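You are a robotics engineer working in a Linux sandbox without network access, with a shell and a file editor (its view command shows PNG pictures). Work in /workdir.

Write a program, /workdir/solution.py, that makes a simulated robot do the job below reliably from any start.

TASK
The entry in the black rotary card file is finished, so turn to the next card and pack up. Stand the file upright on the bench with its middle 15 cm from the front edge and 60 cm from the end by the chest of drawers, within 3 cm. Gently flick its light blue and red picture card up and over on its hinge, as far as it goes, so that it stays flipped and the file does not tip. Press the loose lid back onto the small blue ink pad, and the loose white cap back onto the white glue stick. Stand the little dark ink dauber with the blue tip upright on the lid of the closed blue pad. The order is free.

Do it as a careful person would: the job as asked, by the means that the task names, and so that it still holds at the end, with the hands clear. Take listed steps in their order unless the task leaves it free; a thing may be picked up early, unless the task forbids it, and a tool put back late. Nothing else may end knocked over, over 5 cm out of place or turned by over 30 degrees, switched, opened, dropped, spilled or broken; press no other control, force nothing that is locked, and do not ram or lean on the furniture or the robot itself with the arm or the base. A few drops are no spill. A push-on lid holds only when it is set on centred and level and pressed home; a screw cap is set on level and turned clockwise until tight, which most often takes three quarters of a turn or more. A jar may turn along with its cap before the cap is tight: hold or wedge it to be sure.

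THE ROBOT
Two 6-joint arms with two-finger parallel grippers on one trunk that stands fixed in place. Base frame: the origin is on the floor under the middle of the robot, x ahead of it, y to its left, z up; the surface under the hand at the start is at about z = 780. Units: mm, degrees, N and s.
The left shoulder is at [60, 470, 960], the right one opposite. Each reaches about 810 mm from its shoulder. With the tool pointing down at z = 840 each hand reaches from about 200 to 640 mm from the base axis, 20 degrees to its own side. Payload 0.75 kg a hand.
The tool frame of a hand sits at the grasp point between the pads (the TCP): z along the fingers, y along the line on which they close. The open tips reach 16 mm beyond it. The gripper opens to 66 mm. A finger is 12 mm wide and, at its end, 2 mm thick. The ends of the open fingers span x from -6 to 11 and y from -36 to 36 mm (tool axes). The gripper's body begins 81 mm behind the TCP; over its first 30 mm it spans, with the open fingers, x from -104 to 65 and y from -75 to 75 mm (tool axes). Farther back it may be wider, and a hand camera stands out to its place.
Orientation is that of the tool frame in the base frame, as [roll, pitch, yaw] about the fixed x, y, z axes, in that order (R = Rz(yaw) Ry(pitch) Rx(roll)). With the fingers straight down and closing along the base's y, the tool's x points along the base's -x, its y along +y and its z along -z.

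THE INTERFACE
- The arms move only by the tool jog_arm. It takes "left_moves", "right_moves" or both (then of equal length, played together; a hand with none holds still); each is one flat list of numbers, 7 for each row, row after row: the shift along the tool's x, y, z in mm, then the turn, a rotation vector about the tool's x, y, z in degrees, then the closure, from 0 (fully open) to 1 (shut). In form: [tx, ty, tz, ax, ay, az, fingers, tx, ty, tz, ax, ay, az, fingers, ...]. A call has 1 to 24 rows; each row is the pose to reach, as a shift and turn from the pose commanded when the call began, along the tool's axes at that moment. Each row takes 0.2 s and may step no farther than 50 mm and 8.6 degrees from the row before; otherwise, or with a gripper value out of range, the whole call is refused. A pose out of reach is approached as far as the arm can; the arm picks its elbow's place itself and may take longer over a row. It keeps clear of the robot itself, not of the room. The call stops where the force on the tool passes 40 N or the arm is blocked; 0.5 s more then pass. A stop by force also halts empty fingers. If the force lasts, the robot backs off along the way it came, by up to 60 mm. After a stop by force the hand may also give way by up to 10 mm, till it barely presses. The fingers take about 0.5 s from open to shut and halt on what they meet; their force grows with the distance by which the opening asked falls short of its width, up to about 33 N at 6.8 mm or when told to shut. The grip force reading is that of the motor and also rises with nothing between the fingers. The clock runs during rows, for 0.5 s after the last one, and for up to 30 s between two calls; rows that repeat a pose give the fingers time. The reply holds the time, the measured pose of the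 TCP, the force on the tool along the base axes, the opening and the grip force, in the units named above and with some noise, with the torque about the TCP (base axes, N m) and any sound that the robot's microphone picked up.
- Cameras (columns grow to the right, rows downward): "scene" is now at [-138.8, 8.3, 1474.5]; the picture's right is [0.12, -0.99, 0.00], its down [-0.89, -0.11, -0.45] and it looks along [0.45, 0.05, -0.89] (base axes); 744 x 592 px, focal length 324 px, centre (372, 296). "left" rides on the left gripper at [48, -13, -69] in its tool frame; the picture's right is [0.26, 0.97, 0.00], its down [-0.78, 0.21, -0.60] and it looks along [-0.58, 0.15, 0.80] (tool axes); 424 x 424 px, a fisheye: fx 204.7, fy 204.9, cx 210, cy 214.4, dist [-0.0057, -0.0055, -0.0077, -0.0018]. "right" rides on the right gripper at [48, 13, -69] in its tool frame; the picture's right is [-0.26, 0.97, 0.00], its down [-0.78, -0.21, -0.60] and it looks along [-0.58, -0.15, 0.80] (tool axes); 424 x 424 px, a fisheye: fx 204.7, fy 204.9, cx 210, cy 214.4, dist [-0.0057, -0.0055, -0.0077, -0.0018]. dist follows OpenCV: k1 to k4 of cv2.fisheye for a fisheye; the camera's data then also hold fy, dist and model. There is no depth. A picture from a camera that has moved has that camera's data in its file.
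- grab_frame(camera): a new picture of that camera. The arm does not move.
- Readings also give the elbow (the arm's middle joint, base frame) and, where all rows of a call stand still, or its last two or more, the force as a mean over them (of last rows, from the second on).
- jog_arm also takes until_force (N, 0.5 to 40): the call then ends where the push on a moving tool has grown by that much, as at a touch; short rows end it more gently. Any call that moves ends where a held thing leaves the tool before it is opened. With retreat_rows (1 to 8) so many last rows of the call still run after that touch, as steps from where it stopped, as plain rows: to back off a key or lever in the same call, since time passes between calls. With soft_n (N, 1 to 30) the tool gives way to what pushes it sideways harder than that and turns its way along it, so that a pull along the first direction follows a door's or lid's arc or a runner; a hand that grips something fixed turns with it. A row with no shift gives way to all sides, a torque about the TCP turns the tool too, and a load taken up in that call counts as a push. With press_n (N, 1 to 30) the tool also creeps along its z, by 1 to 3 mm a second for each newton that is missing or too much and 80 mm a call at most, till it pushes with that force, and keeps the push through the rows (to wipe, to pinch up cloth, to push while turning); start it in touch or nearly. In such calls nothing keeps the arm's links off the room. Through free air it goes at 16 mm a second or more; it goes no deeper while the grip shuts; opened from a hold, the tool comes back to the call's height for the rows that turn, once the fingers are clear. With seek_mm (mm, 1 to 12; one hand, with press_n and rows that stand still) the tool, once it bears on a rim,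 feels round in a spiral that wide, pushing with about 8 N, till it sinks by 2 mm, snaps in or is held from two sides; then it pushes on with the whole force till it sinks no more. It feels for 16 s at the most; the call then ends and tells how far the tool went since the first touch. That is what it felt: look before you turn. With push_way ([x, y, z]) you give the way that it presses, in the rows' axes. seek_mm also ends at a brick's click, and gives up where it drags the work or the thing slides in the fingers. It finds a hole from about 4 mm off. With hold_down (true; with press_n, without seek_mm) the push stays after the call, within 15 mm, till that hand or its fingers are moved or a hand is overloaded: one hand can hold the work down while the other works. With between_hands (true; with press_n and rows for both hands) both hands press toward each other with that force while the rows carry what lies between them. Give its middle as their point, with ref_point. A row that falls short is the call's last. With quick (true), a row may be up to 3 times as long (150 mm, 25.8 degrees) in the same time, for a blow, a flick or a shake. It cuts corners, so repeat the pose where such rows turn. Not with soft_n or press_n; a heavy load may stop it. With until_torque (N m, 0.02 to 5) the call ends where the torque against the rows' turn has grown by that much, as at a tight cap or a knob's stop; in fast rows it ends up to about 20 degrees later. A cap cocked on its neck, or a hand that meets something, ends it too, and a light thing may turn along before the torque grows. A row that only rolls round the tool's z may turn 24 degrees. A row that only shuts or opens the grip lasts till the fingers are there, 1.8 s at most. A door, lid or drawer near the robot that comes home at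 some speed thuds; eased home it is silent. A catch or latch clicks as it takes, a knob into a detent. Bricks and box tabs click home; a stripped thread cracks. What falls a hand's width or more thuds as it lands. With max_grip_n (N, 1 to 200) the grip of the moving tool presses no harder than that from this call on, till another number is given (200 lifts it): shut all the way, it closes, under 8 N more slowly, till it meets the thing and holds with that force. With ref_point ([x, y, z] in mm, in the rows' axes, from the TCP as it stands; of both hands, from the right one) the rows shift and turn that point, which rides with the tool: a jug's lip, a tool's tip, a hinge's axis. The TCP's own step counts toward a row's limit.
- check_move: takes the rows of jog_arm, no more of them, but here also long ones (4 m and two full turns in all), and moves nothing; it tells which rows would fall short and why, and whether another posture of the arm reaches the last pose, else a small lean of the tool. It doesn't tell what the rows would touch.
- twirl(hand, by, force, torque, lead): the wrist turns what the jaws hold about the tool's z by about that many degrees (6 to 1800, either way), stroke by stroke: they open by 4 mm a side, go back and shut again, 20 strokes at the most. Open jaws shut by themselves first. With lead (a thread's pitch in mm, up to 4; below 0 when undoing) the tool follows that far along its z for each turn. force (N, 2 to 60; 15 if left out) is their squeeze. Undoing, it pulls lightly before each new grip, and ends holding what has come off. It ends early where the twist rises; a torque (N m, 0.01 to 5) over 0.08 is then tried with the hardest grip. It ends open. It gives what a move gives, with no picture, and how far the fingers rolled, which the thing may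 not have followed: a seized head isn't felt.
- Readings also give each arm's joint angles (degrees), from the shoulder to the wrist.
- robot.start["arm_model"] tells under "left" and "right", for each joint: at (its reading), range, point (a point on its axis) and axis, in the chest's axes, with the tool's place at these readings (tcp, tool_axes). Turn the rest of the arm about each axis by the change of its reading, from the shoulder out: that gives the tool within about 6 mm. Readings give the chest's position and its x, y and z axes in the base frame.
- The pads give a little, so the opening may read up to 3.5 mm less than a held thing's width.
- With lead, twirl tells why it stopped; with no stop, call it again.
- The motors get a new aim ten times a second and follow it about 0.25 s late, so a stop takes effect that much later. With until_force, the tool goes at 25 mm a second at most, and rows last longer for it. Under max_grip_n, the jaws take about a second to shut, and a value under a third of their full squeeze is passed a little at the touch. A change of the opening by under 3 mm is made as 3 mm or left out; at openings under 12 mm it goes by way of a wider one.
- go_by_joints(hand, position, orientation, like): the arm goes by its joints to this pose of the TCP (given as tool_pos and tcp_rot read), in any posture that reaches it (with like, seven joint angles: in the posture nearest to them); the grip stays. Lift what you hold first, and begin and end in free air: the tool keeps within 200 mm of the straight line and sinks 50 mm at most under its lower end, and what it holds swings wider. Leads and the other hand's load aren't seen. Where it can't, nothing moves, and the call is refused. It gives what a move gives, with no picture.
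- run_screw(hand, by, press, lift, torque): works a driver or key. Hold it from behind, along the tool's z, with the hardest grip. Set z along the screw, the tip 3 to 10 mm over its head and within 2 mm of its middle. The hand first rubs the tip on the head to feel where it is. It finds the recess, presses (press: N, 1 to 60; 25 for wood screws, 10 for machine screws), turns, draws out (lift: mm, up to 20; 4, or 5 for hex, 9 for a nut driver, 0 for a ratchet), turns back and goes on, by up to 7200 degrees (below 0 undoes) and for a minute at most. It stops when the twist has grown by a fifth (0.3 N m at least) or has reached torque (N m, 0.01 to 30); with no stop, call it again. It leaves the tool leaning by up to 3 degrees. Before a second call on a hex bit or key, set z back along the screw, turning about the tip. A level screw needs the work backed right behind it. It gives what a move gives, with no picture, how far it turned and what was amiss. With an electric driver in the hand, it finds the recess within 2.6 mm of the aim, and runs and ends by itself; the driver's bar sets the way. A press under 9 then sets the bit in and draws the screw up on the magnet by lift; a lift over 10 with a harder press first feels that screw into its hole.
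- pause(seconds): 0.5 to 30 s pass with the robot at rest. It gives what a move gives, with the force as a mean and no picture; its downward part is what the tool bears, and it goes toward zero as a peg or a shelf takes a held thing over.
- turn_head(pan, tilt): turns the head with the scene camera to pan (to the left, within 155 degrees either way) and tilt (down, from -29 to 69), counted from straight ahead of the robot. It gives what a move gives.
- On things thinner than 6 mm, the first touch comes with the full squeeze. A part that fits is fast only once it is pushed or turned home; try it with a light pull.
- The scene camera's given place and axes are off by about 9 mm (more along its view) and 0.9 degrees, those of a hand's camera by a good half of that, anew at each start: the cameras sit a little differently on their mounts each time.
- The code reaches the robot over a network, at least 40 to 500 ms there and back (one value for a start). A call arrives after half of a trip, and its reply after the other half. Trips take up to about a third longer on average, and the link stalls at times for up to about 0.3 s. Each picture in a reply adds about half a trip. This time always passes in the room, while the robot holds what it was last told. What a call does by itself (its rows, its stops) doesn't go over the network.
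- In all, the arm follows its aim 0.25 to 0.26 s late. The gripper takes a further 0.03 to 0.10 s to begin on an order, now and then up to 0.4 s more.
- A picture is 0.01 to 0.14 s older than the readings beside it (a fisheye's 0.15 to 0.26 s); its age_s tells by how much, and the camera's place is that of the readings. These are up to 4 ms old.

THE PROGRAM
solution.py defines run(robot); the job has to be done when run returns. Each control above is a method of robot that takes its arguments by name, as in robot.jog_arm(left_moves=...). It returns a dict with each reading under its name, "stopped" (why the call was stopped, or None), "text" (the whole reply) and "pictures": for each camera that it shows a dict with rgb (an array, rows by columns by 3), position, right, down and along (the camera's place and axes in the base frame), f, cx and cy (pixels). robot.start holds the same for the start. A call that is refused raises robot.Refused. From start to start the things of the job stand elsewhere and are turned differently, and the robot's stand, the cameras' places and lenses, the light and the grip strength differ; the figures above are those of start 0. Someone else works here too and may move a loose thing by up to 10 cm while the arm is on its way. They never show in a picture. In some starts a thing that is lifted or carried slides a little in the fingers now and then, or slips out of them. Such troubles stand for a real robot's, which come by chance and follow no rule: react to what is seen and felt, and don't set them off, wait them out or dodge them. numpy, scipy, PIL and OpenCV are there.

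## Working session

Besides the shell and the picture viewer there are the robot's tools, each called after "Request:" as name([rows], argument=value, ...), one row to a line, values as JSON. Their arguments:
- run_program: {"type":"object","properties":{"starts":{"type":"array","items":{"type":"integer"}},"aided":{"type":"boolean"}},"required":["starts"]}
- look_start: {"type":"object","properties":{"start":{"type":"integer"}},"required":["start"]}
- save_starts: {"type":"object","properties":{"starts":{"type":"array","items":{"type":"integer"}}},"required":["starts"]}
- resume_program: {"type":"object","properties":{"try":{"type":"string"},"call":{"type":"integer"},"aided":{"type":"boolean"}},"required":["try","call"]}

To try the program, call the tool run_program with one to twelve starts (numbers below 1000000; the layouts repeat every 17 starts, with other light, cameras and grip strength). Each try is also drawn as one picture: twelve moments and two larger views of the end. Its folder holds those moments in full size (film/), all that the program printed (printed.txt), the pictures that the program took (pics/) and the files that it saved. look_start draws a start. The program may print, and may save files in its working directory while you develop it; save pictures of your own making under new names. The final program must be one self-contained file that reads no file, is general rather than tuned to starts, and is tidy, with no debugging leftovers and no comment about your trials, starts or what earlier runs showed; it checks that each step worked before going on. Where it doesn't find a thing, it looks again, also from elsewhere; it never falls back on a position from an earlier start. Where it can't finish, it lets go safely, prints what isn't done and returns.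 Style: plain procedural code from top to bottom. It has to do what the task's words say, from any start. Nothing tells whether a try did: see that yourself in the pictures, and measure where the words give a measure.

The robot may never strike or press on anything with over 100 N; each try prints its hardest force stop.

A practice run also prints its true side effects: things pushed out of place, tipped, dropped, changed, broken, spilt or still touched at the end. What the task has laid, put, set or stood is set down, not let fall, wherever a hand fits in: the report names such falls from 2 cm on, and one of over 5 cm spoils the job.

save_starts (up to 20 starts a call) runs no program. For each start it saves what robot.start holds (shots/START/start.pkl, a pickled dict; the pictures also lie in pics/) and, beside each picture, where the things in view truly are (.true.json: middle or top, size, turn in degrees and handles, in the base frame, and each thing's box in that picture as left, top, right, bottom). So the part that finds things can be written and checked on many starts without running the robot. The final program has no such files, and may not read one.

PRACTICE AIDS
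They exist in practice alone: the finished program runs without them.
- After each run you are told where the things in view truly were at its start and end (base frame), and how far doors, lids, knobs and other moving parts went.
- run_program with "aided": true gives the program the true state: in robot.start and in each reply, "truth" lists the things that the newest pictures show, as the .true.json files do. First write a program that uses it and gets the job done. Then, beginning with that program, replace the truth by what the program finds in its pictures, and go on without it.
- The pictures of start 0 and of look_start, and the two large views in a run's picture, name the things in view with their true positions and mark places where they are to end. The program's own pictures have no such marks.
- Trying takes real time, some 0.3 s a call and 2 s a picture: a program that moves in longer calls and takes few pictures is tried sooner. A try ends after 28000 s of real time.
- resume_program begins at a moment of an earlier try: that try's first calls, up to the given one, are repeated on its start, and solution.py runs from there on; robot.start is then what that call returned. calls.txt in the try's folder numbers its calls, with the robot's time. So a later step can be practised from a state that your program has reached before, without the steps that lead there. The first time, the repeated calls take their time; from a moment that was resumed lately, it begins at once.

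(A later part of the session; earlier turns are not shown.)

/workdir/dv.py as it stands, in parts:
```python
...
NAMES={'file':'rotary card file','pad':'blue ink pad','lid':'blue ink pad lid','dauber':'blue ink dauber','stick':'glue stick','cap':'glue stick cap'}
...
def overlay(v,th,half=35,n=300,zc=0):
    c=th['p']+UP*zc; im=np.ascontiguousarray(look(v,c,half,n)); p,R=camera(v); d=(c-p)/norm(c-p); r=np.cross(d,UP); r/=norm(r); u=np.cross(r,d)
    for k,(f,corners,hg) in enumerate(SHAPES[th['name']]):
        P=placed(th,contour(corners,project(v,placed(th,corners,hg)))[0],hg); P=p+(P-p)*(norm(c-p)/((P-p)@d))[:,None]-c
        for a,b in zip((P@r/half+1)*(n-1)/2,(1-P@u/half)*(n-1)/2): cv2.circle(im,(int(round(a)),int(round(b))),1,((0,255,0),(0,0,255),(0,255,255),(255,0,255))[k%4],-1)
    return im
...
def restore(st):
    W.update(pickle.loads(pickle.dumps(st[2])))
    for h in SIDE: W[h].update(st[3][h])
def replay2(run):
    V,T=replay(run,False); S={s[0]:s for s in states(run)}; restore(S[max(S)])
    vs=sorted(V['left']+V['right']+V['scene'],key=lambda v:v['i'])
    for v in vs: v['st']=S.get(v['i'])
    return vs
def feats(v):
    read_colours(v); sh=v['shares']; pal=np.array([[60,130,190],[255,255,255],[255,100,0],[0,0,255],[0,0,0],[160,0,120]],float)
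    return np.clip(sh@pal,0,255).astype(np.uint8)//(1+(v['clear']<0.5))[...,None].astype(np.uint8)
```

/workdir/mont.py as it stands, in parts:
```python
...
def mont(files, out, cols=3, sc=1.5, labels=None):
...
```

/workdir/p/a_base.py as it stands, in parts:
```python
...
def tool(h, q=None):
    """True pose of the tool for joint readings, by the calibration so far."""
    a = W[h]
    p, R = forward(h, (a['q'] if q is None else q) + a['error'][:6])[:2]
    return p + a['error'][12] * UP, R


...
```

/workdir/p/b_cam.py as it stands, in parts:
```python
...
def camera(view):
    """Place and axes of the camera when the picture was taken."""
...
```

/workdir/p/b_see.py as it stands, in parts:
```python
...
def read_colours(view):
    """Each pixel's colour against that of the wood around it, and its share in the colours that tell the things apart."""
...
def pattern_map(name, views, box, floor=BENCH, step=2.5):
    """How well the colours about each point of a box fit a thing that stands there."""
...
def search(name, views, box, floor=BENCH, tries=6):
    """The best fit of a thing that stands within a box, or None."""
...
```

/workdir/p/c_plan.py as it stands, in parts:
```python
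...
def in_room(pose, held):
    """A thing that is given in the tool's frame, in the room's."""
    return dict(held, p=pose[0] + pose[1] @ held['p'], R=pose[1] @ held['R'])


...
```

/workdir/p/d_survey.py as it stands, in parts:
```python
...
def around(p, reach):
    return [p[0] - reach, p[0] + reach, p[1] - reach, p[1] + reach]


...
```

```bash
cd /workdir && cat solution.py devrun.py harness.py dv.py mont.py zoom.py; ls runs/009_start17 runs/009_start17/pics | head -80
```

```text
exec(open('/workdir/devrun.py').read())
trace('plan_file'); trace('plan_stack'); trace('look',lambda h,n,p:short(W['things'][n])); trace('take',lambda h,*a:W[h]['width']); trace('let_go')
trace('glance',lambda h:short(W[h]['held']))
_send=send
def send(h,c,g,**k):
    _send(h,c,g,**k); r=W['reply']
    extra=[l for l in r['text'].split('\n') if not l.startswith(('clock','left','right','chest','head','stops'))]
    if extra or sys._getframe(1).f_code.co_name=='press': note('  ',sys._getframe(1).f_code.co_name,tool(h)[0],np.array(r[h+'_force']),r[h+'_width'],extra)
def flick():
    for _ in range(3):
        cost,h,flip,slope=plan_flick(W['things']['file']); note('flick',cost,h,flip,slope)
        use(h)
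        if look(h,'file',flick_pose(W['things']['file'],flip,slope,60,30)): break
    file=W['things']['file']
    travel(h,flick_pose(file,flip,slope,68,file['lift']),0,['file'])
    move(h,*flick_pose(file,flip,slope,58,file['lift']-2),step=8,within=1)
    v=take_picture(h); file=W['things']['file']=fit_thing(file,[v],[1,1,1,.01,.01,1,1.5],3); note(short(file))
    L=file['lift']-{17:2.3,24:5,27:8,23:2.3}.get(START,2.3)
    for r in (54,45.5):
        move(h,*flick_pose(file,flip,slope,r,L),step=4,within=0.8); take_picture(h); note(r,tool(h)[0]-flick_pose(file,flip,slope,r,L)[0])
    for L1 in (40,135):
        n=int((L1-L)/4)+1
        follow(h,[joints_for(h,*flick_pose(file,flip,slope,44,l)) for l in np.linspace(L,L1,n+1)[1:]]); L=L1; take_picture(h)
    move(h,*flick_pose(file,flip,slope,38,153),step=4,learn=False)
    move(h,*raised(tool(h),50)); take_picture(h)
    travel(h,viewpoint(h,file,flick_pose(file,flip,slope,60,100))); take_picture(h)
def run(robot):
    set_up(Log(robot))
    get_to_know()
    for job in (lambda:move_file(START%2==1),flick,lambda:stack('lid',200),lambda:stack('dauber',12),lambda:stack('cap',200)):
        try: job()
        except Exception:
            note(traceback.format_exc()[-400:],W['reply']['stopped']); print('FAILED')
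            if any(W[h]['held'] for h in SIDE): return
import glob, os, pickle, sys, time, traceback
sys.path.insert(0,'/workdir')
for f in sorted(glob.glob('/workdir/p/*.py')): exec(compile(open(f).read(),f,'exec'))
from harness import Log
np.set_printoptions(precision=1, suppress=True, linewidth=200)
START=int(os.getcwd().split('start')[-1].split('_')[0]) if 'start' in os.getcwd() else 0
_dbg=None
def note(*a):
    global _dbg
    if _dbg is None: _dbg=open('dbg.txt','w')
    print('%3d %5.1f'%(W['robot'].n,W['reply']['clock']),*a,file=_dbg,flush=True)
def short(x):
    if isinstance(x,dict) and 'p' in x: return f"<{x['name']} {x['p']} r{rotvec(x['R'])} L{x['lift']:.1f} s{x.get('share',0):.2f}>"
    if isinstance(x,dict): return '{..}'
    if isinstance(x,(tuple,list)): return '('+' '.join(short(y) for y in x)+')'
    if isinstance(x,np.ndarray) and x.shape==(3,3): return 'R'
    if isinstance(x,float): return '%.2f'%x
    return str(x)
def trace(name,after=None):
    f=globals()[name]
    def g(*a,**k):
        r=f(*a,**k); note(name,short(a),'->',short(r),after(*a) if after else ''); return r
    globals()[name]=g
def snap(tag=''):
    with open('state.pkl','ab') as f:
        pickle.dump((W['robot'].n,tag,{k:W[k] for k in ('things','free','goal') if k in W},{h:{k:v for k,v in W[h].items() if k not in('views','matches','view')} for h in SIDE}),f)
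def truth(name):
    for t in W['robot'].last.get('truth',[]):
        if t['name']==name: return t
_tp=take_picture
def take_picture(h):
    v=_tp(h); snap(h); return v
import pickle, time, numpy as np
class Log:
    def __init__(s, robot):
        s._r = robot; s.start = robot.start; s.Refused = robot.Refused
        s._f = open('log.pkl', 'wb'); s._put('start', {}, robot.start); s.n = 0; s.last = robot.start
    def _put(s, name, kw, r):
        pickle.dump((name, kw, dict(r)), s._f); s._f.flush()
    def __getattr__(s, name):
        def call(**kw):
            r = getattr(s._r, name)(**kw); s.n += 1
            s._put(name, kw, r); s.last = r
            return r
        return call
def load(run):
    out = []
    with open(f'{run}/log.pkl', 'rb') as f:
        while True:
            try: out.append(pickle.load(f))
            except EOFError: return out
import glob,pickle,time,sys
for f in sorted(glob.glob('/workdir/p/*.py')): exec(open(f).read())
from harness import load
from mont import mont
np.set_printoptions(precision=2, suppress=True, linewidth=200,floatmode='fixed',sign=' ')
class Rb: pass
NAMES={'file':'rotary card file','pad':'blue ink pad','lid':'blue ink pad lid','dauber':'blue ink dauber','stick':'glue stick','cap':'glue stick cap'}
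def replay(run,cal=True):
    L=load(run); r=Rb(); r.start=L[0][2]; set_up(r); V={'left':[],'right':[],'scene':[]}; T={}
    for i,(n,k,x) in enumerate(L):
        if 'clock' in x: take_readings(x)
        for t in x.get('truth',[]): T[t['name']]=t
        if i:
          for h,c in x.get('pictures',{}).items(): v=as_view(h,c); v['i']=i; v['T']=dict(T); V[h].append(v)
    if 'bench front strip' in T:
        ox,oy=np.array(T['bench front strip']['top'][:2])-[360,280]; W['free']=[250+ox,630+ox,-530+oy,560+oy]; W['o']=ox,oy
    if cal:
        C=pickle.load(open(run+'/cal.pkl','rb'))
        for h in SIDE:
            W[h]['error']=C[h][1]; W[h]['tips']=C[h][2]
            for v,s in zip(V[h],C[h][3]): v['slip']=s
    return V,T
def ortho(v,c,z,half,step=0.5,yaw=0,img=None):
    g=grid([-half,half,-half,half],step,0)@rz(yaw).T+np.r_[c[:2],z]
    return sample(v['rgb'] if img is None else img,project(v,g))[::-1,::-1]
def look(v,c,half,n=300):
    p,R=camera(v); d=(c-p)/norm(c-p); r=np.cross(d,UP); r/=norm(r); u=np.cross(r,d)
    a=np.linspace(-half,half,n); g=c+a[None,:,None]*r-a[:,None,None]*u
    U=project(v,g).astype(np.float32); return cv2.remap(v['rgb'],U,None,cv2.INTER_CUBIC)[...,::-1]
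def overlay(v,th,half=35,n=300,zc=0):
    c=th['p']+UP*zc; im=np.ascontiguousarray(look(v,c,half,n)); p,R=camera(v); d=(c-p)/norm(c-p); r=np.cross(d,UP); r/=norm(r); u=np.cross(r,d)
    for k,(f,corners,hg) in enumerate(SHAPES[th['name']]):
        P=placed(th,contour(corners,project(v,placed(th,corners,hg)))[0],hg); P=p+(P-p)*(norm(c-p)/((P-p)@d))[:,None]-c
        for a,b in zip((P@r/half+1)*(n-1)/2,(1-P@u/half)*(n-1)/2): cv2.circle(im,(int(round(a)),int(round(b))),1,((0,255,0),(0,0,255),(0,255,255),(255,0,255))[k%4],-1)
    return im
def truth_thing(n,v,h):
    t=v['T'][NAMES[n]]; c=np.array(t['centre'],float)
    if n=='file': c+=10.5*heading(t['yaw']+90)
    return standing(n,c,t['yaw'])
def good_views(th,vs,maxd=230):
    out=[]
    for v in vs:
        read_colours(v); P=np.vstack([placed(th,c,hg) for _,c,hg in SHAPES[th['name']]])
        if sample(v['clear'],project(v,P)).mean()>0.8 and norm(camera(v)[0]-P.mean(0))<maxd: out.append(v)
    return out
def start_fit(n,V,h):
    vs=V[h]; th=truth_thing(n,vs[-1],h); c=th['p']
    if n=='dauber': vs=[v for v in vs if norm(truth_thing(n,v,h)['p']-c)<3]
    if n=='file':
        S,P=pattern_map(n,vs[:7],[c[0]-70,c[0]+70,c[1]-70,c[1]+70]); m=(S>S.max()*0.97); at=P[m].mean(0)-th['R']@[16,-38,0]
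    else:
        S,P=pattern_map(n,good_views(th,vs,400),[c[0]-30,c[0]+30,c[1]-30,c[1]+30]); m=(S>S.max()*0.97); at=P[m].mean(0)
    th['p'][:2]=at[:2]; gv=good_views(th,vs)
    return (fit_thing(th,gv,[10,10,0.7,0.01,0.01,5,4],(14,8,4,2)) if gv else None),gv
def states(run):
    out=[]
    with open(run+'/state.pkl','rb') as f:
        while True:
            try: out.append(pickle.load(f))
            except EOFError: return out
def restore(st):
    W.update(pickle.loads(pickle.dumps(st[2])))
    for h in SIDE: W[h].update(st[3][h])
def replay2(run):
    V,T=replay(run,False); S={s[0]:s for s in states(run)}; restore(S[max(S)])
    vs=sorted(V['left']+V['right']+V['scene'],key=lambda v:v['i'])
    for v in vs: v['st']=S.get(v['i'])
    return vs
def feats(v):
    read_colours(v); sh=v['shares']; pal=np.array([[60,130,190],[255,255,255],[255,100,0],[0,0,255],[0,0,0],[160,0,120]],float)
    return np.clip(sh@pal,0,255).astype(np.uint8)//(1+(v['clear']<0.5))[...,None].astype(np.uint8)
import sys, cv2, numpy as np
def mont(files, out, cols=3, sc=1.5, labels=None):
    ims=[]
    for i,f in enumerate(files):
        im=cv2.imread(f) if isinstance(f,str) else f.copy()
        im=cv2.resize(im,None,fx=sc,fy=sc,interpolation=cv2.INTER_CUBIC)
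        lab = labels[i] if labels else (f.split('/')[-1] if isinstance(f,str) else str(i))
        cv2.putText(im,lab,(5,18),0,0.55,(0,255,0),1,cv2.LINE_AA)
        ims.append(im)
    H=max(i.shape[0] for i in ims); W=max(i.shape[1] for i in ims)
    ims=[cv2.copyMakeBorder(i,0,H-i.shape[0],0,W-i.shape[1],0) for i in ims]
    while len(ims)%cols: ims.append(ims[0]*0)
    cv2.imwrite(out,np.vstack([np.hstack(ims[i:i+cols]) for i in range(0,len(ims),cols)]))
if __name__=='__main__':
    mont(sys.argv[4:],sys.argv[1],int(sys.argv[2]),float(sys.argv[3]))
import cv2, numpy as np
def zoom(f,x0,y0,x1,y1,sc=4,gamma=0.55,rot=True):
    im=cv2.imread(f) if isinstance(f,str) else f
    im=cv2.resize(im[y0:y1,x0:x1],None,fx=sc,fy=sc,interpolation=cv2.INTER_CUBIC)
    im=(255*(im/255.)**gamma).astype(np.uint8)
    return im[::-1,::-1].copy() if rot else im
runs/009_start17:
calls.txt
dbg.txt
film
film.png
log.pkl
pics
printed.txt
solution.py
state.pkl

runs/009_start17/pics:
000_left.json
000_left.png
000_right.json
000_right.png
000_scene.json
000_scene.png
004_scene.json
004_scene.png
006_right.json
006_right.png
009_right.json
009_right.png
011_right.json
011_right.png
014_right.json
014_right.png
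016_right.json
016_right.png
019_right.json
019_right.png
021_right.json
021_right.png
025_left.json
025_left.png
028_left.json
028_left.png
030_left.json
030_left.png
033_left.json
033_left.png
035_left.json
035_left.png
038_left.json
038_left.png
040_left.json
040_left.png
046_right.json
046_right.png
054_right.json
054_right.png
055_scene.json
055_scene.png
057_right.json
057_right.png
058_scene.json
058_scene.png
069_left.json
069_left.png
072_left.json
072_left.png
074_left.json
074_left.png
079_left.json
079_left.png
081_left.json
081_left.png
085_left.json
085_left.png
088_left.json
088_left.png
090_left.json
090_left.png
094_left.json
094_left.png
101_left.json
101_left.png
103_left.json
103_left.png
```

```bash
cd /workdir && for s in 17 23 24 27; do echo == $s; cut -c1-230 runs/009_start$s/dbg.txt | grep -v '^ *File\|^    ' | tail -42; done
```

```text
== 17
 52 132.9 let_go (right) -> None 
 52 132.9 flick 1.001492524216236 left 0 36
 57 145.7 glance (left) -> {..} None
 57 145.7 look (left file ([398.   80.9 909.2] R)) -> True <file [372.2  47.9 780.5] r[ -0.    0.  149.9] L9.4 s0.56>
 60 149.8 <file [372.   48.6 781. ] r[ -0.    0.  149.6] L10.5 s0.56>
 62 151.9 54 [ 0.7 -0.2  0.1]
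 66 156.8 45.5 [0.2 0.3 0.4]
 76 173.6 plan_stack (lid) -> (0.65 left 180 12) 
 79 181.6 glance (left) -> {..} None
 79 181.6 look (left lid ([395.4 221.2 800.1] R)) -> True <lid [394.8 221.1 780.1] r[ 0.   0.  90.5] L12.0 s0.98>
 83 188.6 take (left lid ([394.8 221.6 800.2] R) 33.30 200) -> None 32.2
 85 190.4 glance (left) -> {..} <lid [ 3.7 -0.3 19.7] r[-178.1   -0.5   18.8] L12.0 s0.88>
 87 194.1 glance (left) -> {..} <lid [ 3.4 -0.1 20.4] r[178.4  -0.3 -17.9] L12.0 s0.88>
 87 194.1 look (left pad ([523.7 215.1 806.9] R)) -> True <pad [523.4 215.1 780.6] r[ 0.  0. 84.] L12.0 s0.96>
 89 196.5 glance (left) -> {..} <lid [ 6.  -0.2 20.7] r[178.4   0.8 -22.3] L12.0 s0.45>
 95 204.7    press [524.  215.2 807.7] [-12.    5.3  10.3] 32.2 []
 96 205.7    press [524.5 215.1 806.6] [ 9.9 -5.6 22.6] 32.2 ['heard: snap']
 97 206.8    press [524.6 215.4 805.9] [15.4 -8.4 29.2] 32.2 []
 98 207.8    press [524.5 215.9 805.2] [ 15.1 -10.   33.5] 32.3 []
102 213.3 let_go (left) -> None 
103 213.3 plan_stack (dauber) -> (0.39 left 345 -12) 
106 220.9 glance (left) -> {..} None
106 220.9              ~~~~~^^^^^^^^^^^^^
<run_path>.Trouble: the dauber is not where it was
 None
106 220.9 plan_stack (cap) -> (0.56 right 45 12) 
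109 230.2 glance (right) -> {..} None
109 230.2 look (right cap ([ 378.2 -171.   815.5] R)) -> True <cap [ 378.9 -169.2  779.8] r[ 0.   0.  -0.7] L12.0 s0.99>
115 239.8 take (right cap ([ 378.6 -169.6  815.4] R) 31.60 200) -> None 30.7
117 241.6 glance (right) -> {..} <cap [ 7.  -0.1 37.2] r[  64.3 -153.3   -4.3] L12.0 s0.78>
119 247.2 glance (right) -> {..} <cap [ 7.6  2.7 30.5] r[  64.  -153.1   -4.2] L12.0 s0.32>
119 247.2 look (right stick ([ 558.7 -268.4  918.8] R)) -> True <stick [ 561.6 -268.8  780. ] r[0.  0.  0.1] L12.0 s0.92>
121 249.5 glance (right) -> {..} <cap [ 8.1  0.1 29.4] r[  64.5 -155.6   -6.8] L12.0 s0.24>
132 265.9    press [ 561.5 -268.6  902.6] [-14.1  -4.    8.5] 30.7 []
133 266.9    press [ 561.4 -269.1  901.1] [11.2  4.5 21. ] 30.7 ['heard: snap']
134 267.9    press [ 561.4 -269.7  898.4] [ 1.6  0.7 24.5] 30.9 []
135 268.9    press [ 559.9 -270.   885.5] [ 4.7  2.  25. ] 30.7 []
136 269.8    press [ 558.9 -270.2  868.9] [ 0.   1.9 29. ] 28.8 []
137 270.8    press [ 558.1 -268.9  848.6] [-3.5 -0.2 33. ] 29.1 []
138 272.2 ine 6, in send
<run_path>.Trouble: the right arm was stopped: stopped in row 2 (right hand): the force on the tool passed its limit at 40 N (the readings are from after the stop); the commanded pose is now the measured one
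 stopped in row 2 (right hand): the force on the tool passed its limit at 40 N (the readings are from after the stop); the commanded pose is now the measured one
== 23
 33  84.7 plan_file (True) -> (3.19 right (1 1 -30 True) 285) 
 37 122.7 glance (right) -> {..} None
 37 122.7 look (right file ([ 499.8 -105.1  860.1] R)) -> True <file [454.1 -91.5 781. ] r[ 0.   0.  -0.8] L12.0 s0.55>
 42 133.3 take (right file ([ 498.9 -107.1  861. ] R) 23 200 6) -> None 19.8
 57 170.4 let_go (right) -> None 
 57 170.4 flick 1.0246537113864576 left 1 36
 63 194.4 glance (left) -> {..} None
 63 194.4 look (left file ([340.2  38.2 908. ] R)) -> True <file [384.3  58.6 779.8] r[  0.    0.  -75.6] L8.6 s0.56>
 67 201.6 <file [384.4  59.  780.3] r[  0.    0.  -75.7] L10.1 s0.50>
 72 209.6 54 [-0.9 -0.3 -0.2]
 75 214.2 45.5 [ 0.2 -0.7 -0.3]
 85 233.9 plan_stack (lid) -> (9.04 left 270 12) 
 89 245.5 glance (left) -> {..} None
 89 245.5 look (left lid ([396.2 220.7 800.3] R)) -> True <lid [396.8 221.1 779.6] r[ 0.   0.  90.3] L12.0 s0.99>
 94 255.5 take (left lid ([396.4 221.1 799.7] R) 46.40 200) -> None 45.1
 96 257.5 glance (left) -> {..} <lid [ 3.5  0.  20. ] r[-121.4 -121.2   13.4] L12.0 s0.96>
100 270.6 glance (left) -> {..} <lid [ 3.4  0.4 19.9] r[-122.1 -121.6   13.1] L12.0 s0.78>
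100 270.6 look (left pad ([470.7 116.6 807.3] R)) -> True <pad [469.8 116.6 779.9] r[ 0.   0.  94.9] L12.0 s0.93>
102 274.1 glance (left) -> {..} <lid [ 3.8  0.1 19.3] r[-121.4 -122.4   12.9] L12.0 s0.74>
110 288.2    follow [469.3 116.6 808.9] [-15.2  12.5   0. ] 45.1 ['heard: snap']
111 289.4    press [469.6 116.6 808.6] [ 3.4 -3.  12.1] 45.1 []
112 290.7    press [469.6 116.8 807.9] [-18.7  13.8  17.8] 45.1 []
113 291.9    press [470.3 116.8 807.3] [ 19.6 -14.7  30. ] 45.1 []
117 298.4 let_go (left) -> None 
118 298.4 plan_stack (dauber) -> (2.46 left 330 -24) 
123 313.3 glance (left) -> {..} None
123 313.3 look (left dauber ([368.8 301.7 802.5] R)) -> False <dauber [410.9 277.8 780.1] r[0.  0.  0.1] L12.0 s0.91>
123 313.3 plan_stack (dauber) -> (2.46 left 330 -24) 
125 316.1 glance (left) -> {..} None
125 316.1 look (left dauber ([419.  273.1 802.8] R)) -> True <dauber [411.8 277.5 780.2] r[0.  0.  0.1] L12.0 s0.97>
129 325.4 take (left dauber ([419.9 272.8 802.9] R) 16 12) -> None 15.8
131 327.5 glance (left) -> {..} <dauber [-1.1 -0.1 23.2] r[ 40.1 150.6   7.7] L12.0 s1.00>
134 335.4 glance (left) -> {..} <dauber [-1.1  0.  23.3] r[ 40.4 150.6   7.4] L12.0 s0.95>
134 335.4 look (left lid ([473.4 125.  820.7] R)) -> False <lid [470.2 112.4 777.3] r[  0.    0.  -85.2] L12.0 s0.79>
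136 337.9 glance (left) -> {..} <dauber [-0.8  0.1 23. ] r[ 40.4 150.7   6.8] L12.0 s1.00>
136 337.9    if look(h, STACKS[name][0], raised(tool_for(seated(name, yaw), a['held']), 16 if name == 'cap' else 0)):
<run_path>.Trouble: the lid is not where it was
 None
== 24
 54 127.1 glance (left) -> {..} None
 54 127.1 look (left file ([347.7  78.4 907.8] R)) -> True <file [385.  102.7 779.9] r[  0.    0.  -60.5] L8.7 s0.59>
 57 131.5 <file [385.2 103.1 780.3] r[  0.    0.  -60.9] L9.1 s0.50>
 60 134.8 54 [-0.3 -0.5  0.2]
 64 140.2 45.5 [ 0.2 -0.5  0.1]
 74 156.8 plan_stack (lid) -> (0.82 left 0 0) 
 78 170.0 glance (left) -> {..} None
 78 170.0 look (left lid ([401.3 275.6 798.9] R)) -> True <lid [401.6 272.8 780. ] r[ 0.   0.  90.2] L12.0 s0.99>
 83 178.2 take (left lid ([401.6 275.8 798.8] R) 33.30 200) -> None 32.2
 85 179.9 glance (left) -> {..} <lid [ 3.   0.3 19.6] r[  -1.6 -179.     0.6] L12.0 s0.60>
 87 183.5 glance (left) -> {..} <lid [ 2.6 -0.2 19.9] r[  0.1 179.8  -0.3] L12.0 s0.76>
 87 183.5 look (left pad ([513.2 207.  806.5] R)) -> True <pad [511.5 204.7 780.6] r[ 0.   0.  60.9] L12.0 s0.98>
 89 186.2 glance (left) -> {..} <lid [ 3.4 -0.4 18.9] r[   0.5 -178.9   -0.8] L12.0 s0.64>
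 98 198.4    press [514.  207.5 807.1] [-10.3   5.4  12.4] 32.2 ['heard: snap']
 99 199.3    press [514.  207.5 806.9] [-0.9  0.8 20.8] 32.2 []
100 200.3    press [513.4 207.8 806.7] [-11.5   7.8  22.6] 32.2 []
101 201.3    press [512.7 207.9 805.3] [16.6 -7.2 29.8] 32.4 []
102 202.2    press [512.6 208.2 803.9] [-5.   3.6 36. ] 32.2 []
103 203.8    follow [513.4 207.  806.3] [-3.9  3.4  0.2] 32.2 ['heard: pop']
106 207.6 let_go (left) -> None 
107 207.6 plan_stack (dauber) -> (0.40 left 345 -12) 
110 214.1 glance (left) -> {..} None
110 214.1              ~~~~~^^^^^^^^^^^^^
<run_path>.Trouble: the dauber is not where it was
 None
110 214.1 plan_stack (cap) -> (0.53 right 15 12) 
114 225.7 glance (right) -> {..} None
114 225.7 look (right cap ([ 381.4 -118.6  815.6] R)) -> True <cap [ 382.4 -117.7  780.4] r[0.  0.  0.3] L12.0 s0.97>
122 239.2 take (right cap ([ 382.  -117.8  816. ] R) 31.60 200) -> None 29.6
124 240.9 glance (right) -> {..} <cap [ 7.4  0.1 34.5] r[  21.1 -165.8   -2.4] L12.0 s0.67>
127 247.0 glance (right) -> {..} <cap [ 7.9 -0.1 31.6] r[  20.9 -167.4   -2.8] L12.0 s0.47>
127 247.0 look (right stick ([ 443.1 -131.2  916.2] R)) -> True <stick [ 444.6 -130.4  780.5] r[0.  0.  0.1] L12.0 s0.99>
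129 249.2 glance (right) -> {..} <cap [ 7.5  0.1 32. ] r[  22.  -167.6   -2.6] L12.0 s0.47>
140 265.4    follow [ 446.8 -129.4  904.5] [ 8.5  7.8 11.7] 28.8 ['heard: snap']
141 266.3    press [ 444.5 -129.9  904.4] [-8.9 -8.4  8.5] 28.8 []
142 267.3    press [ 444.  -130.   904.3] [-4.3 -4.2 15.7] 28.8 []
143 268.2    press [ 443.6 -129.8  903.9] [ 2.   2.8 25.7] 28.8 []
144 269.2    press [ 443.7 -130.   903.7] [ 5.4  5.2 33.9] 28.8 []
145 270.2    press [ 441.9 -130.   895.9] [-1.5 -0.5 31.8] 29.0 []
146 271.3 ine 6, in send
<run_path>.Trouble: the right arm was stopped: stopped in row 2 (right hand): the force on the tool passed its limit at 41 N (the readings are from after the stop); the commanded pose is now the measured one
 stopped in row 2 (right hand): the force on the tool passed its limit at 41 N (the readings are from after the stop); the commanded pose is now the measured one
== 27
 33  73.5 plan_file (True) -> (3.24 left (-1 0 -15 True) 285) 
 36 105.6 glance (left) -> {..} None
 36 105.6 look (left file ([439.2  59.8 862.9] R)) -> True <file [472.9  31.  781.1] r[ -0.    0.  -30.2] L14.1 s0.66>
 42 115.4 take (left file ([438.7  61.7 864.3] R) 23 200 6) -> None 19.7
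 54 131.1 let_go (left) -> None 
 54 131.1 flick 0.9697588131384941 left 1 36
 57 140.6 glance (left) -> {..} None
 57 140.6 look (left file ([338.3  37.6 909.1] R)) -> True <file [381.8  49.2 780.3] r[  0.    0.  -74.9] L9.5 s0.60>
 62 148.1 <file [382.   49.2 781. ] r[  0.    0.  -74.7] L10.4 s0.52>
 69 157.6 54 [ 0.2  0.5 -0.3]
 76 166.7 45.5 [-0.8 -0.2  0.1]
 86 183.2 plan_stack (lid) -> (0.95 left 270 -12) 
 90 193.6 glance (left) -> {..} None
 90 193.6 look (left lid ([402.9 218.  799. ] R)) -> True <lid [396.6 217.8 780.1] r[ 0.   0.  89.7] L12.0 s0.99>
 96 203.1 take (left lid ([402.9 217.8 799. ] R) 46.40 200) -> None 45.1
 98 204.9 glance (left) -> {..} <lid [ 1.6 -0.1 20. ] r[120.2 120.3  12.8] L12.0 s0.99>
101 212.9 glance (left) -> {..} <lid [ 1.5 -0.1 20.5] r[119.7 120.   11.9] L12.0 s0.81>
101 212.9 look (left pad ([524.8 191.4 806.2] R)) -> True <pad [527.7 186.3 780.4] r[ 0.   0.  22.9] L12.0 s0.99>
103 215.2 glance (left) -> {..} <lid [ 1.6 -0.1 20.4] r[120.1 119.9  12.1] L12.0 s0.65>
112 227.3    press [524.1 192.2 808.1] [-1.5  1.2  7.8] 45.1 []
113 228.3    press [523.7 192.7 806.9] [-11.1   5.7  17.1] 45.1 ['heard: snap']
114 229.2    press [523.8 192.8 806.8] [-13.2   6.1  25.3] 45.1 []
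115 230.2    press [523.9 193.1 806.4] [-6.7  1.1 32.4] 45.1 []
116 231.5  line 6, in send
<run_path>.Trouble: the left arm was stopped: stopped in row 2 (left hand): the force on the tool passed its limit at 40 N (the readings are from after the stop); the commanded pose is now the measured one
 stopped in row 2 (left hand): the force on the tool passed its limit at 40 N (the readings are from after the stop); the commanded pose is now the measured one
```

View /workdir/runs/009_start27/film.png

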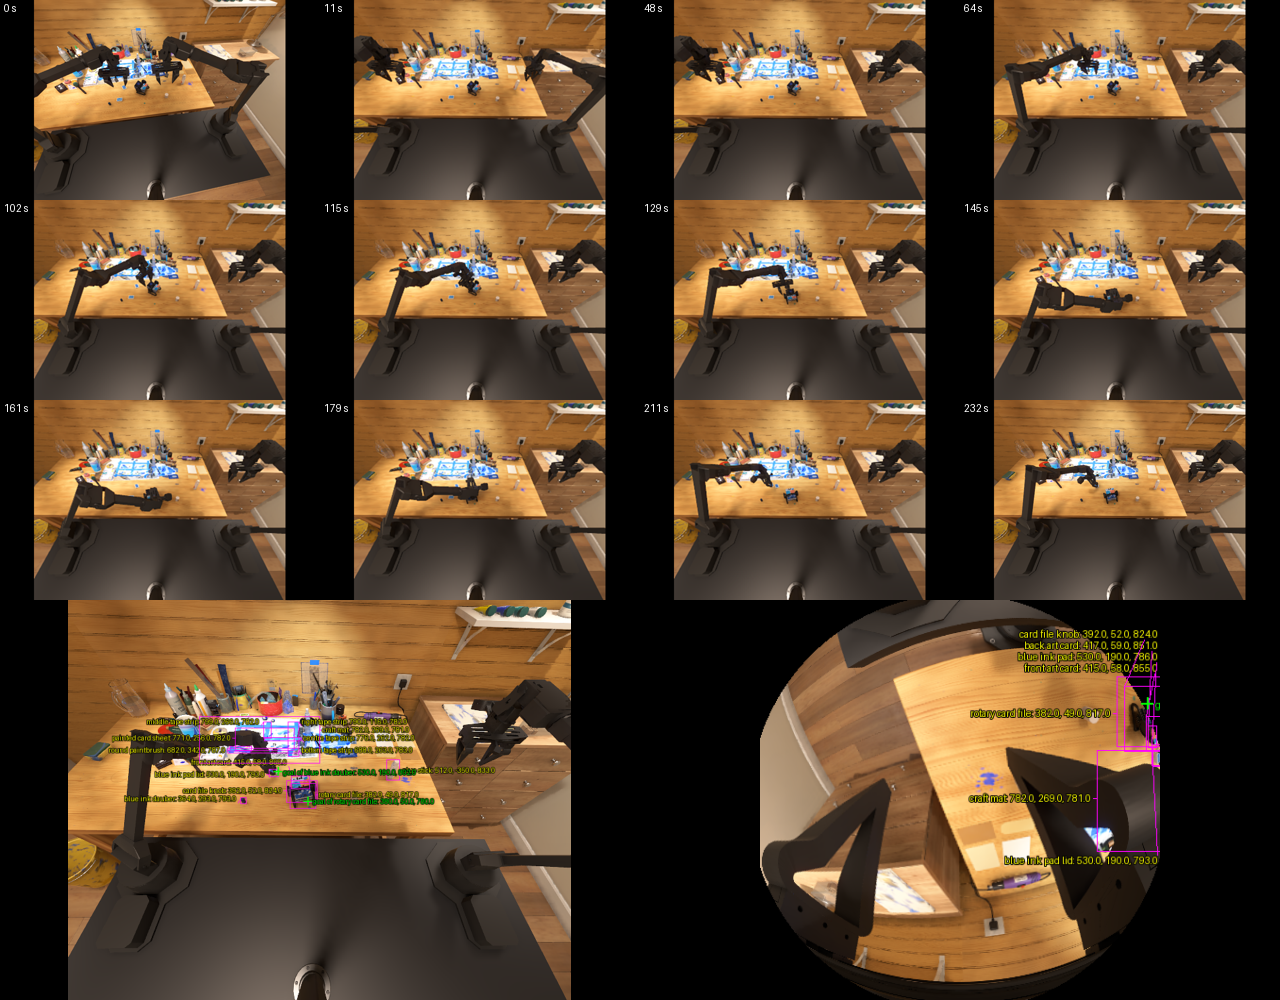

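```bash
cd /workdir && cat > t32.py <<'EOF'
from dv import *
ims=[];labs=[]
for run,i in (('runs/009_start17',106),('runs/009_start24',110),('runs/009_start23',134)):
    vs=replay2(run); v=[v for v in vs if v['i']==i][0]; restore(v['st'])
    n='dauber' if i!=134 else 'lid'
    k=W['things'][n]; print(run,k['p'],v['T'][NAMES[n]]['centre'],camera(v)[0])
    th=search(n,[v],around(k['p'],15)); print(th and (th['p'],th['share'],th['rate']))
    S,P=pattern_map(n,[v],around(k['p'],15)); print(S.max())
    ims+= [v['rgb'][...,::-1].copy(),feats(v),overlay(v,k,40,424,10)]
mont(ims,'v/a.png',3,1)
EOF
python3 t32.py
```

```text
runs/009_start17 [ 390.08  367.69  779.95] [396.0, 367.0, 793.0] [ 383.34  357.56  905.19]
None
0.13065383
runs/009_start24 [ 436.82  373.43  779.94] [436.0, 371.0, 793.0] [ 427.42  364.11  912.05]
None
0.23035881
runs/009_start23 [ 470.10  116.93  788.82] [473.0, 116.0, 794.0] [ 494.85  144.64  929.78]
(array([ 467.12,  117.43,  779.90]), np.float64(0.5078125), np.float64(0.37437566012764967))
0.92479426
```

View /workdir/v/a.png

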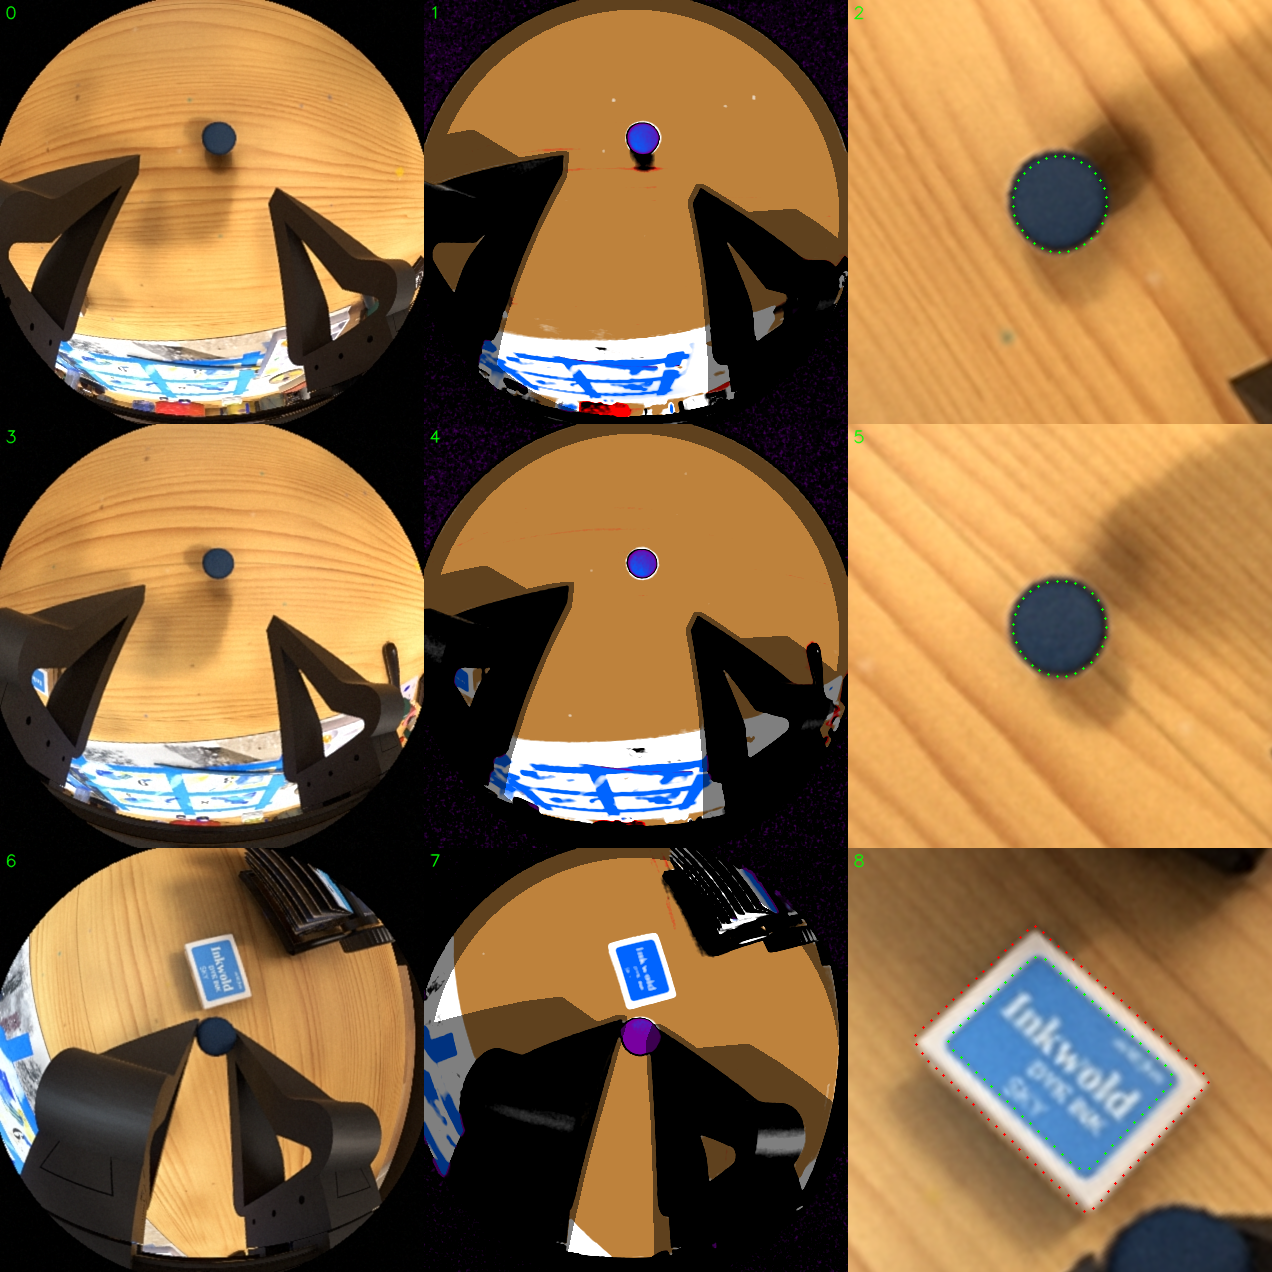

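```bash
cd /workdir && cat > t33.py <<'EOF'
from dv import *
ims=[];labs=[]
for run,ii in (('runs/009_start17',(117,119,121,999)),('runs/009_start24',(124,127,129,999))):
    vs=replay2(run); print([v['i'] for v in vs][-8:])
    for i in ii:
        v=[v for v in vs if v['i']==i or (i==999 and v is vs[-1])][0]; restore(v['st']); h=v['hand']
        th=in_room(tool(h,v['q']),W[h]['held'])
        ims+= [v['rgb'][...,::-1].copy(),overlay(v,th,40,424,20)]; labs+=[str(i)]*2
mont(ims,'v/a.png',4,0.85,labs)
vs=replay2('runs/009_start17'); v=[v for v in vs if v['i']==106][0]; restore(v['st']); read_colours(v); print(v['rgb'][138,219],v['rgb'][100,219],v['level'][138,219])
EOF
python3 t33.py
```

```text
[100, 103, 106, 109, 117, 119, 121, 127]
[104, 107, 110, 114, 124, 127, 129, 135]
[ 47  62  77] [ 222  158   84] [-1.51 -0.92 -0.11]
```

View /workdir/v/a.png

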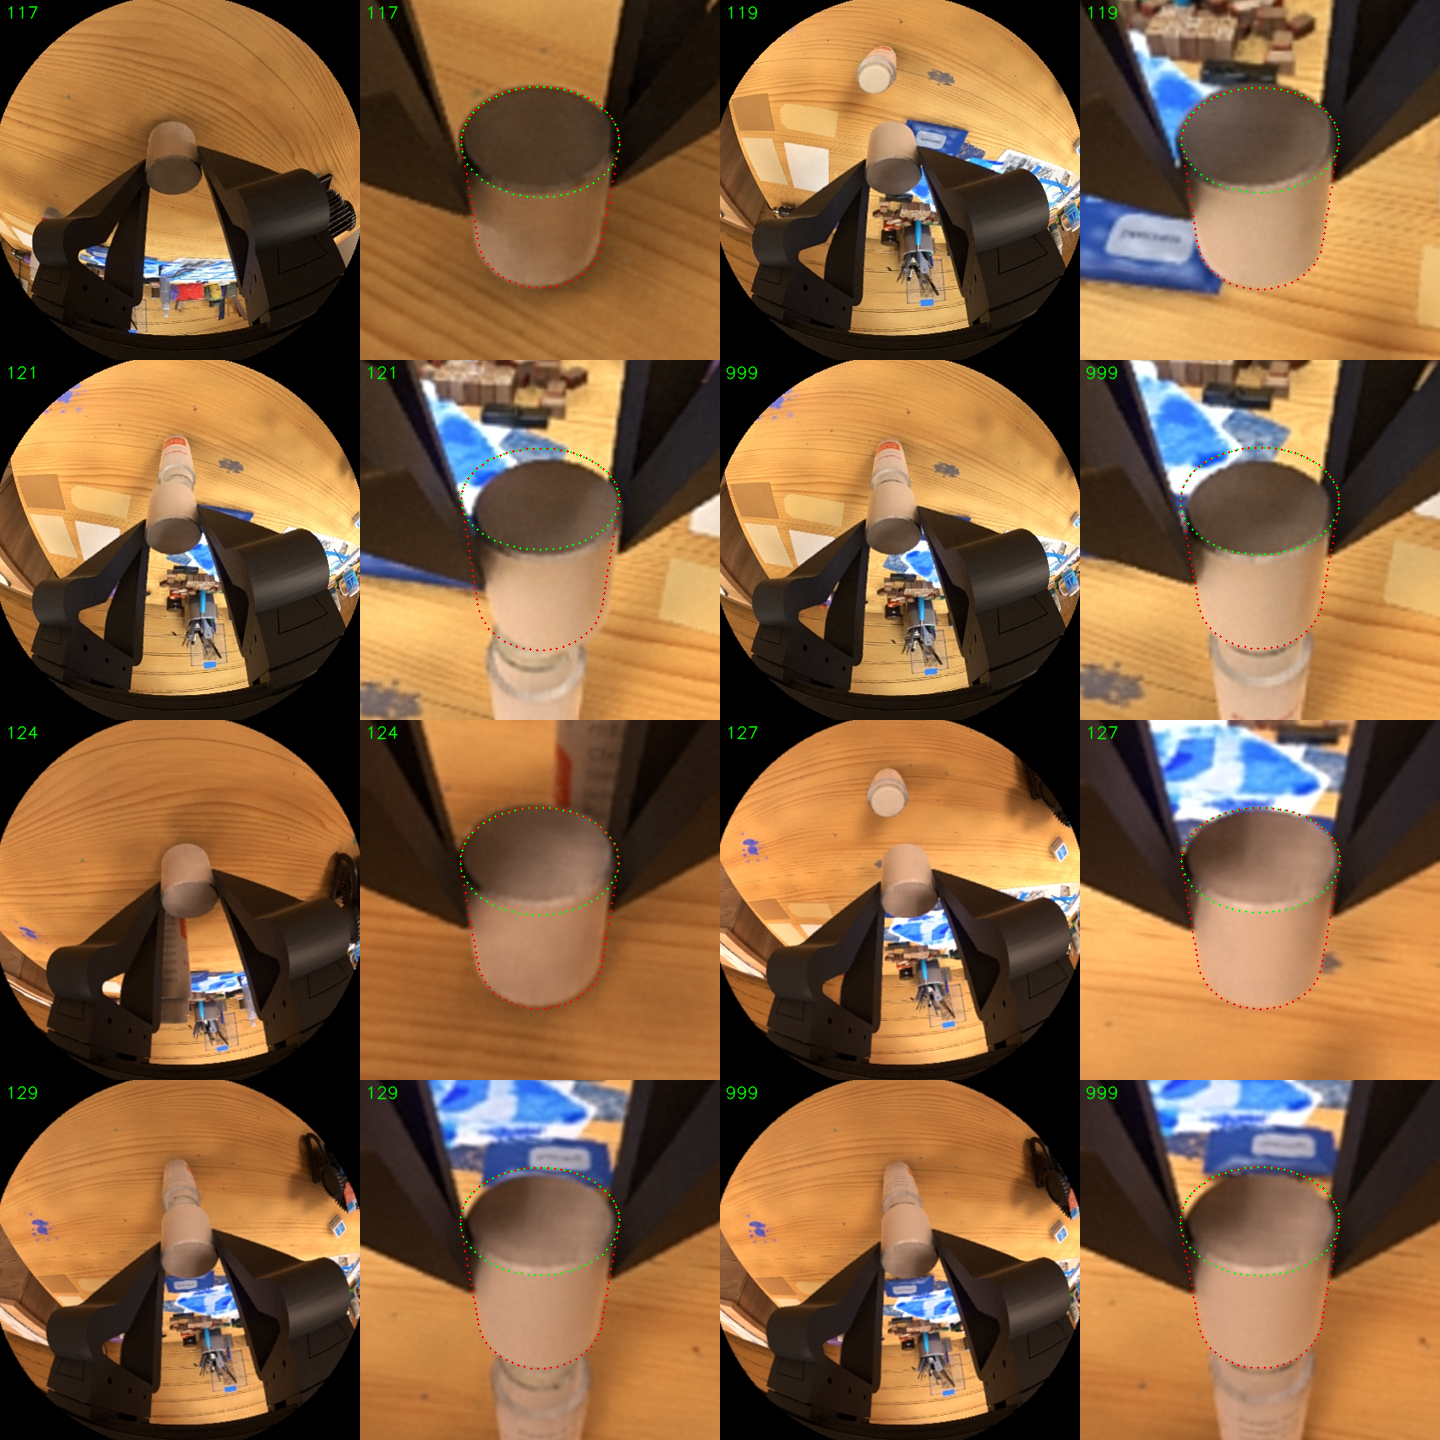

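```bash
cd /workdir && cat > t34.py <<'EOF'
from dv import *
ims=[];labs=[]
for run in ('runs/009_start17','runs/009_start27','runs/009_start23'):
    vs=replay2(run); print([(v['i'],v['hand'][0]) for v in vs][15:28])
    for v in vs[16:20]:
        restore(v['st']); 
        h=[h for h in SIDE if W[h]['held']][0]
        th=in_room(tool(h,W[h]['q']),W[h]['held']); t=v['T'][NAMES['file']]; print(v['i'],th['p'],{k:t[k] for k in t if k not in('name','box','size')})
        if v['hand']!='scene' : ims+= [v['rgb'][...,::-1].copy()]; labs+=[str(v['i'])]
        elif v is vs[19]: ims+=[overlay(v,th,90,424,40)]; labs+=['s']
mont(ims,'v/a.png',3,1,labs)
EOF
python3 t34.py
```

```text
[(37, 'r'), (44, 'r'), (45, 's'), (47, 'r'), (48, 's'), (57, 'l'), (60, 'l'), (62, 'l'), (66, 'l'), (68, 'l'), (71, 'l'), (74, 'l'), (76, 'l')]
44 [437.12 -25.01 782.82] {'centre': [451.0, -19.0, 818.0], 'yaw': 103.0, 'tilt': 1, 'foot_top_z': [778.0, 858.0]}
45 [437.12 -25.01 782.82] {'centre': [451.0, -19.0, 818.0], 'yaw': 103.0, 'tilt': 1, 'foot_top_z': [778.0, 858.0]}
47 [ 370.53   36.52  784.37] {'centre': [378.0, 49.0, 819.0], 'yaw': 150.0, 'tilt': 2, 'foot_top_z': [778.0, 859.0]}
48 [ 370.53   36.52  784.37] {'centre': [378.0, 49.0, 819.0], 'yaw': 150.0, 'tilt': 2, 'foot_top_z': [778.0, 859.0]}
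[(36, 'l'), (44, 'l'), (45, 's'), (47, 'l'), (48, 's'), (57, 'l'), (62, 'l'), (69, 'l'), (76, 'l'), (78, 'l'), (81, 'l'), (84, 'l'), (86, 'l')]
44 [ 473.12   32.55  788.77] {'centre': [477.0, 24.0, 824.0], 'yaw': -29.0, 'tilt': 2, 'foot_top_z': [783.0, 865.0]}
45 [ 473.12   32.55  788.77] {'centre': [477.0, 24.0, 824.0], 'yaw': -29.0, 'tilt': 2, 'foot_top_z': [783.0, 865.0]}
47 [ 381.44   55.15  785.49] {'centre': [378.0, 50.0, 821.0], 'yaw': -73.0, 'tilt': 2, 'foot_top_z': [780.0, 861.0]}
48 [ 381.44   55.15  785.49] {'centre': [378.0, 50.0, 821.0], 'yaw': -73.0, 'tilt': 2, 'foot_top_z': [780.0, 861.0]}
[(37, 'r'), (44, 'r'), (45, 's'), (52, 'r'), (53, 's'), (63, 'l'), (67, 'l'), (72, 'l'), (75, 'l'), (77, 'l'), (80, 'l'), (83, 'l'), (85, 'l')]
44 [450.72 -96.72 782.86] {'centre': [453.0, -103.0, 819.0], 'yaw': -1.0, 'tilt': 1, 'foot_top_z': [779.0, 858.0]}
45 [450.72 -96.72 782.86] {'centre': [453.0, -103.0, 819.0], 'yaw': -1.0, 'tilt': 1, 'foot_top_z': [779.0, 858.0]}
52 [ 378.06   49.77  789.47] {'centre': [376.0, 52.0, 826.0], 'yaw': -75.0, 'tilt': 2, 'foot_top_z': [785.0, 866.0]}
53 [ 378.06   49.77  789.47] {'centre': [376.0, 52.0, 826.0], 'yaw': -75.0, 'tilt': 2, 'foot_top_z': [785.0, 866.0]}
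```

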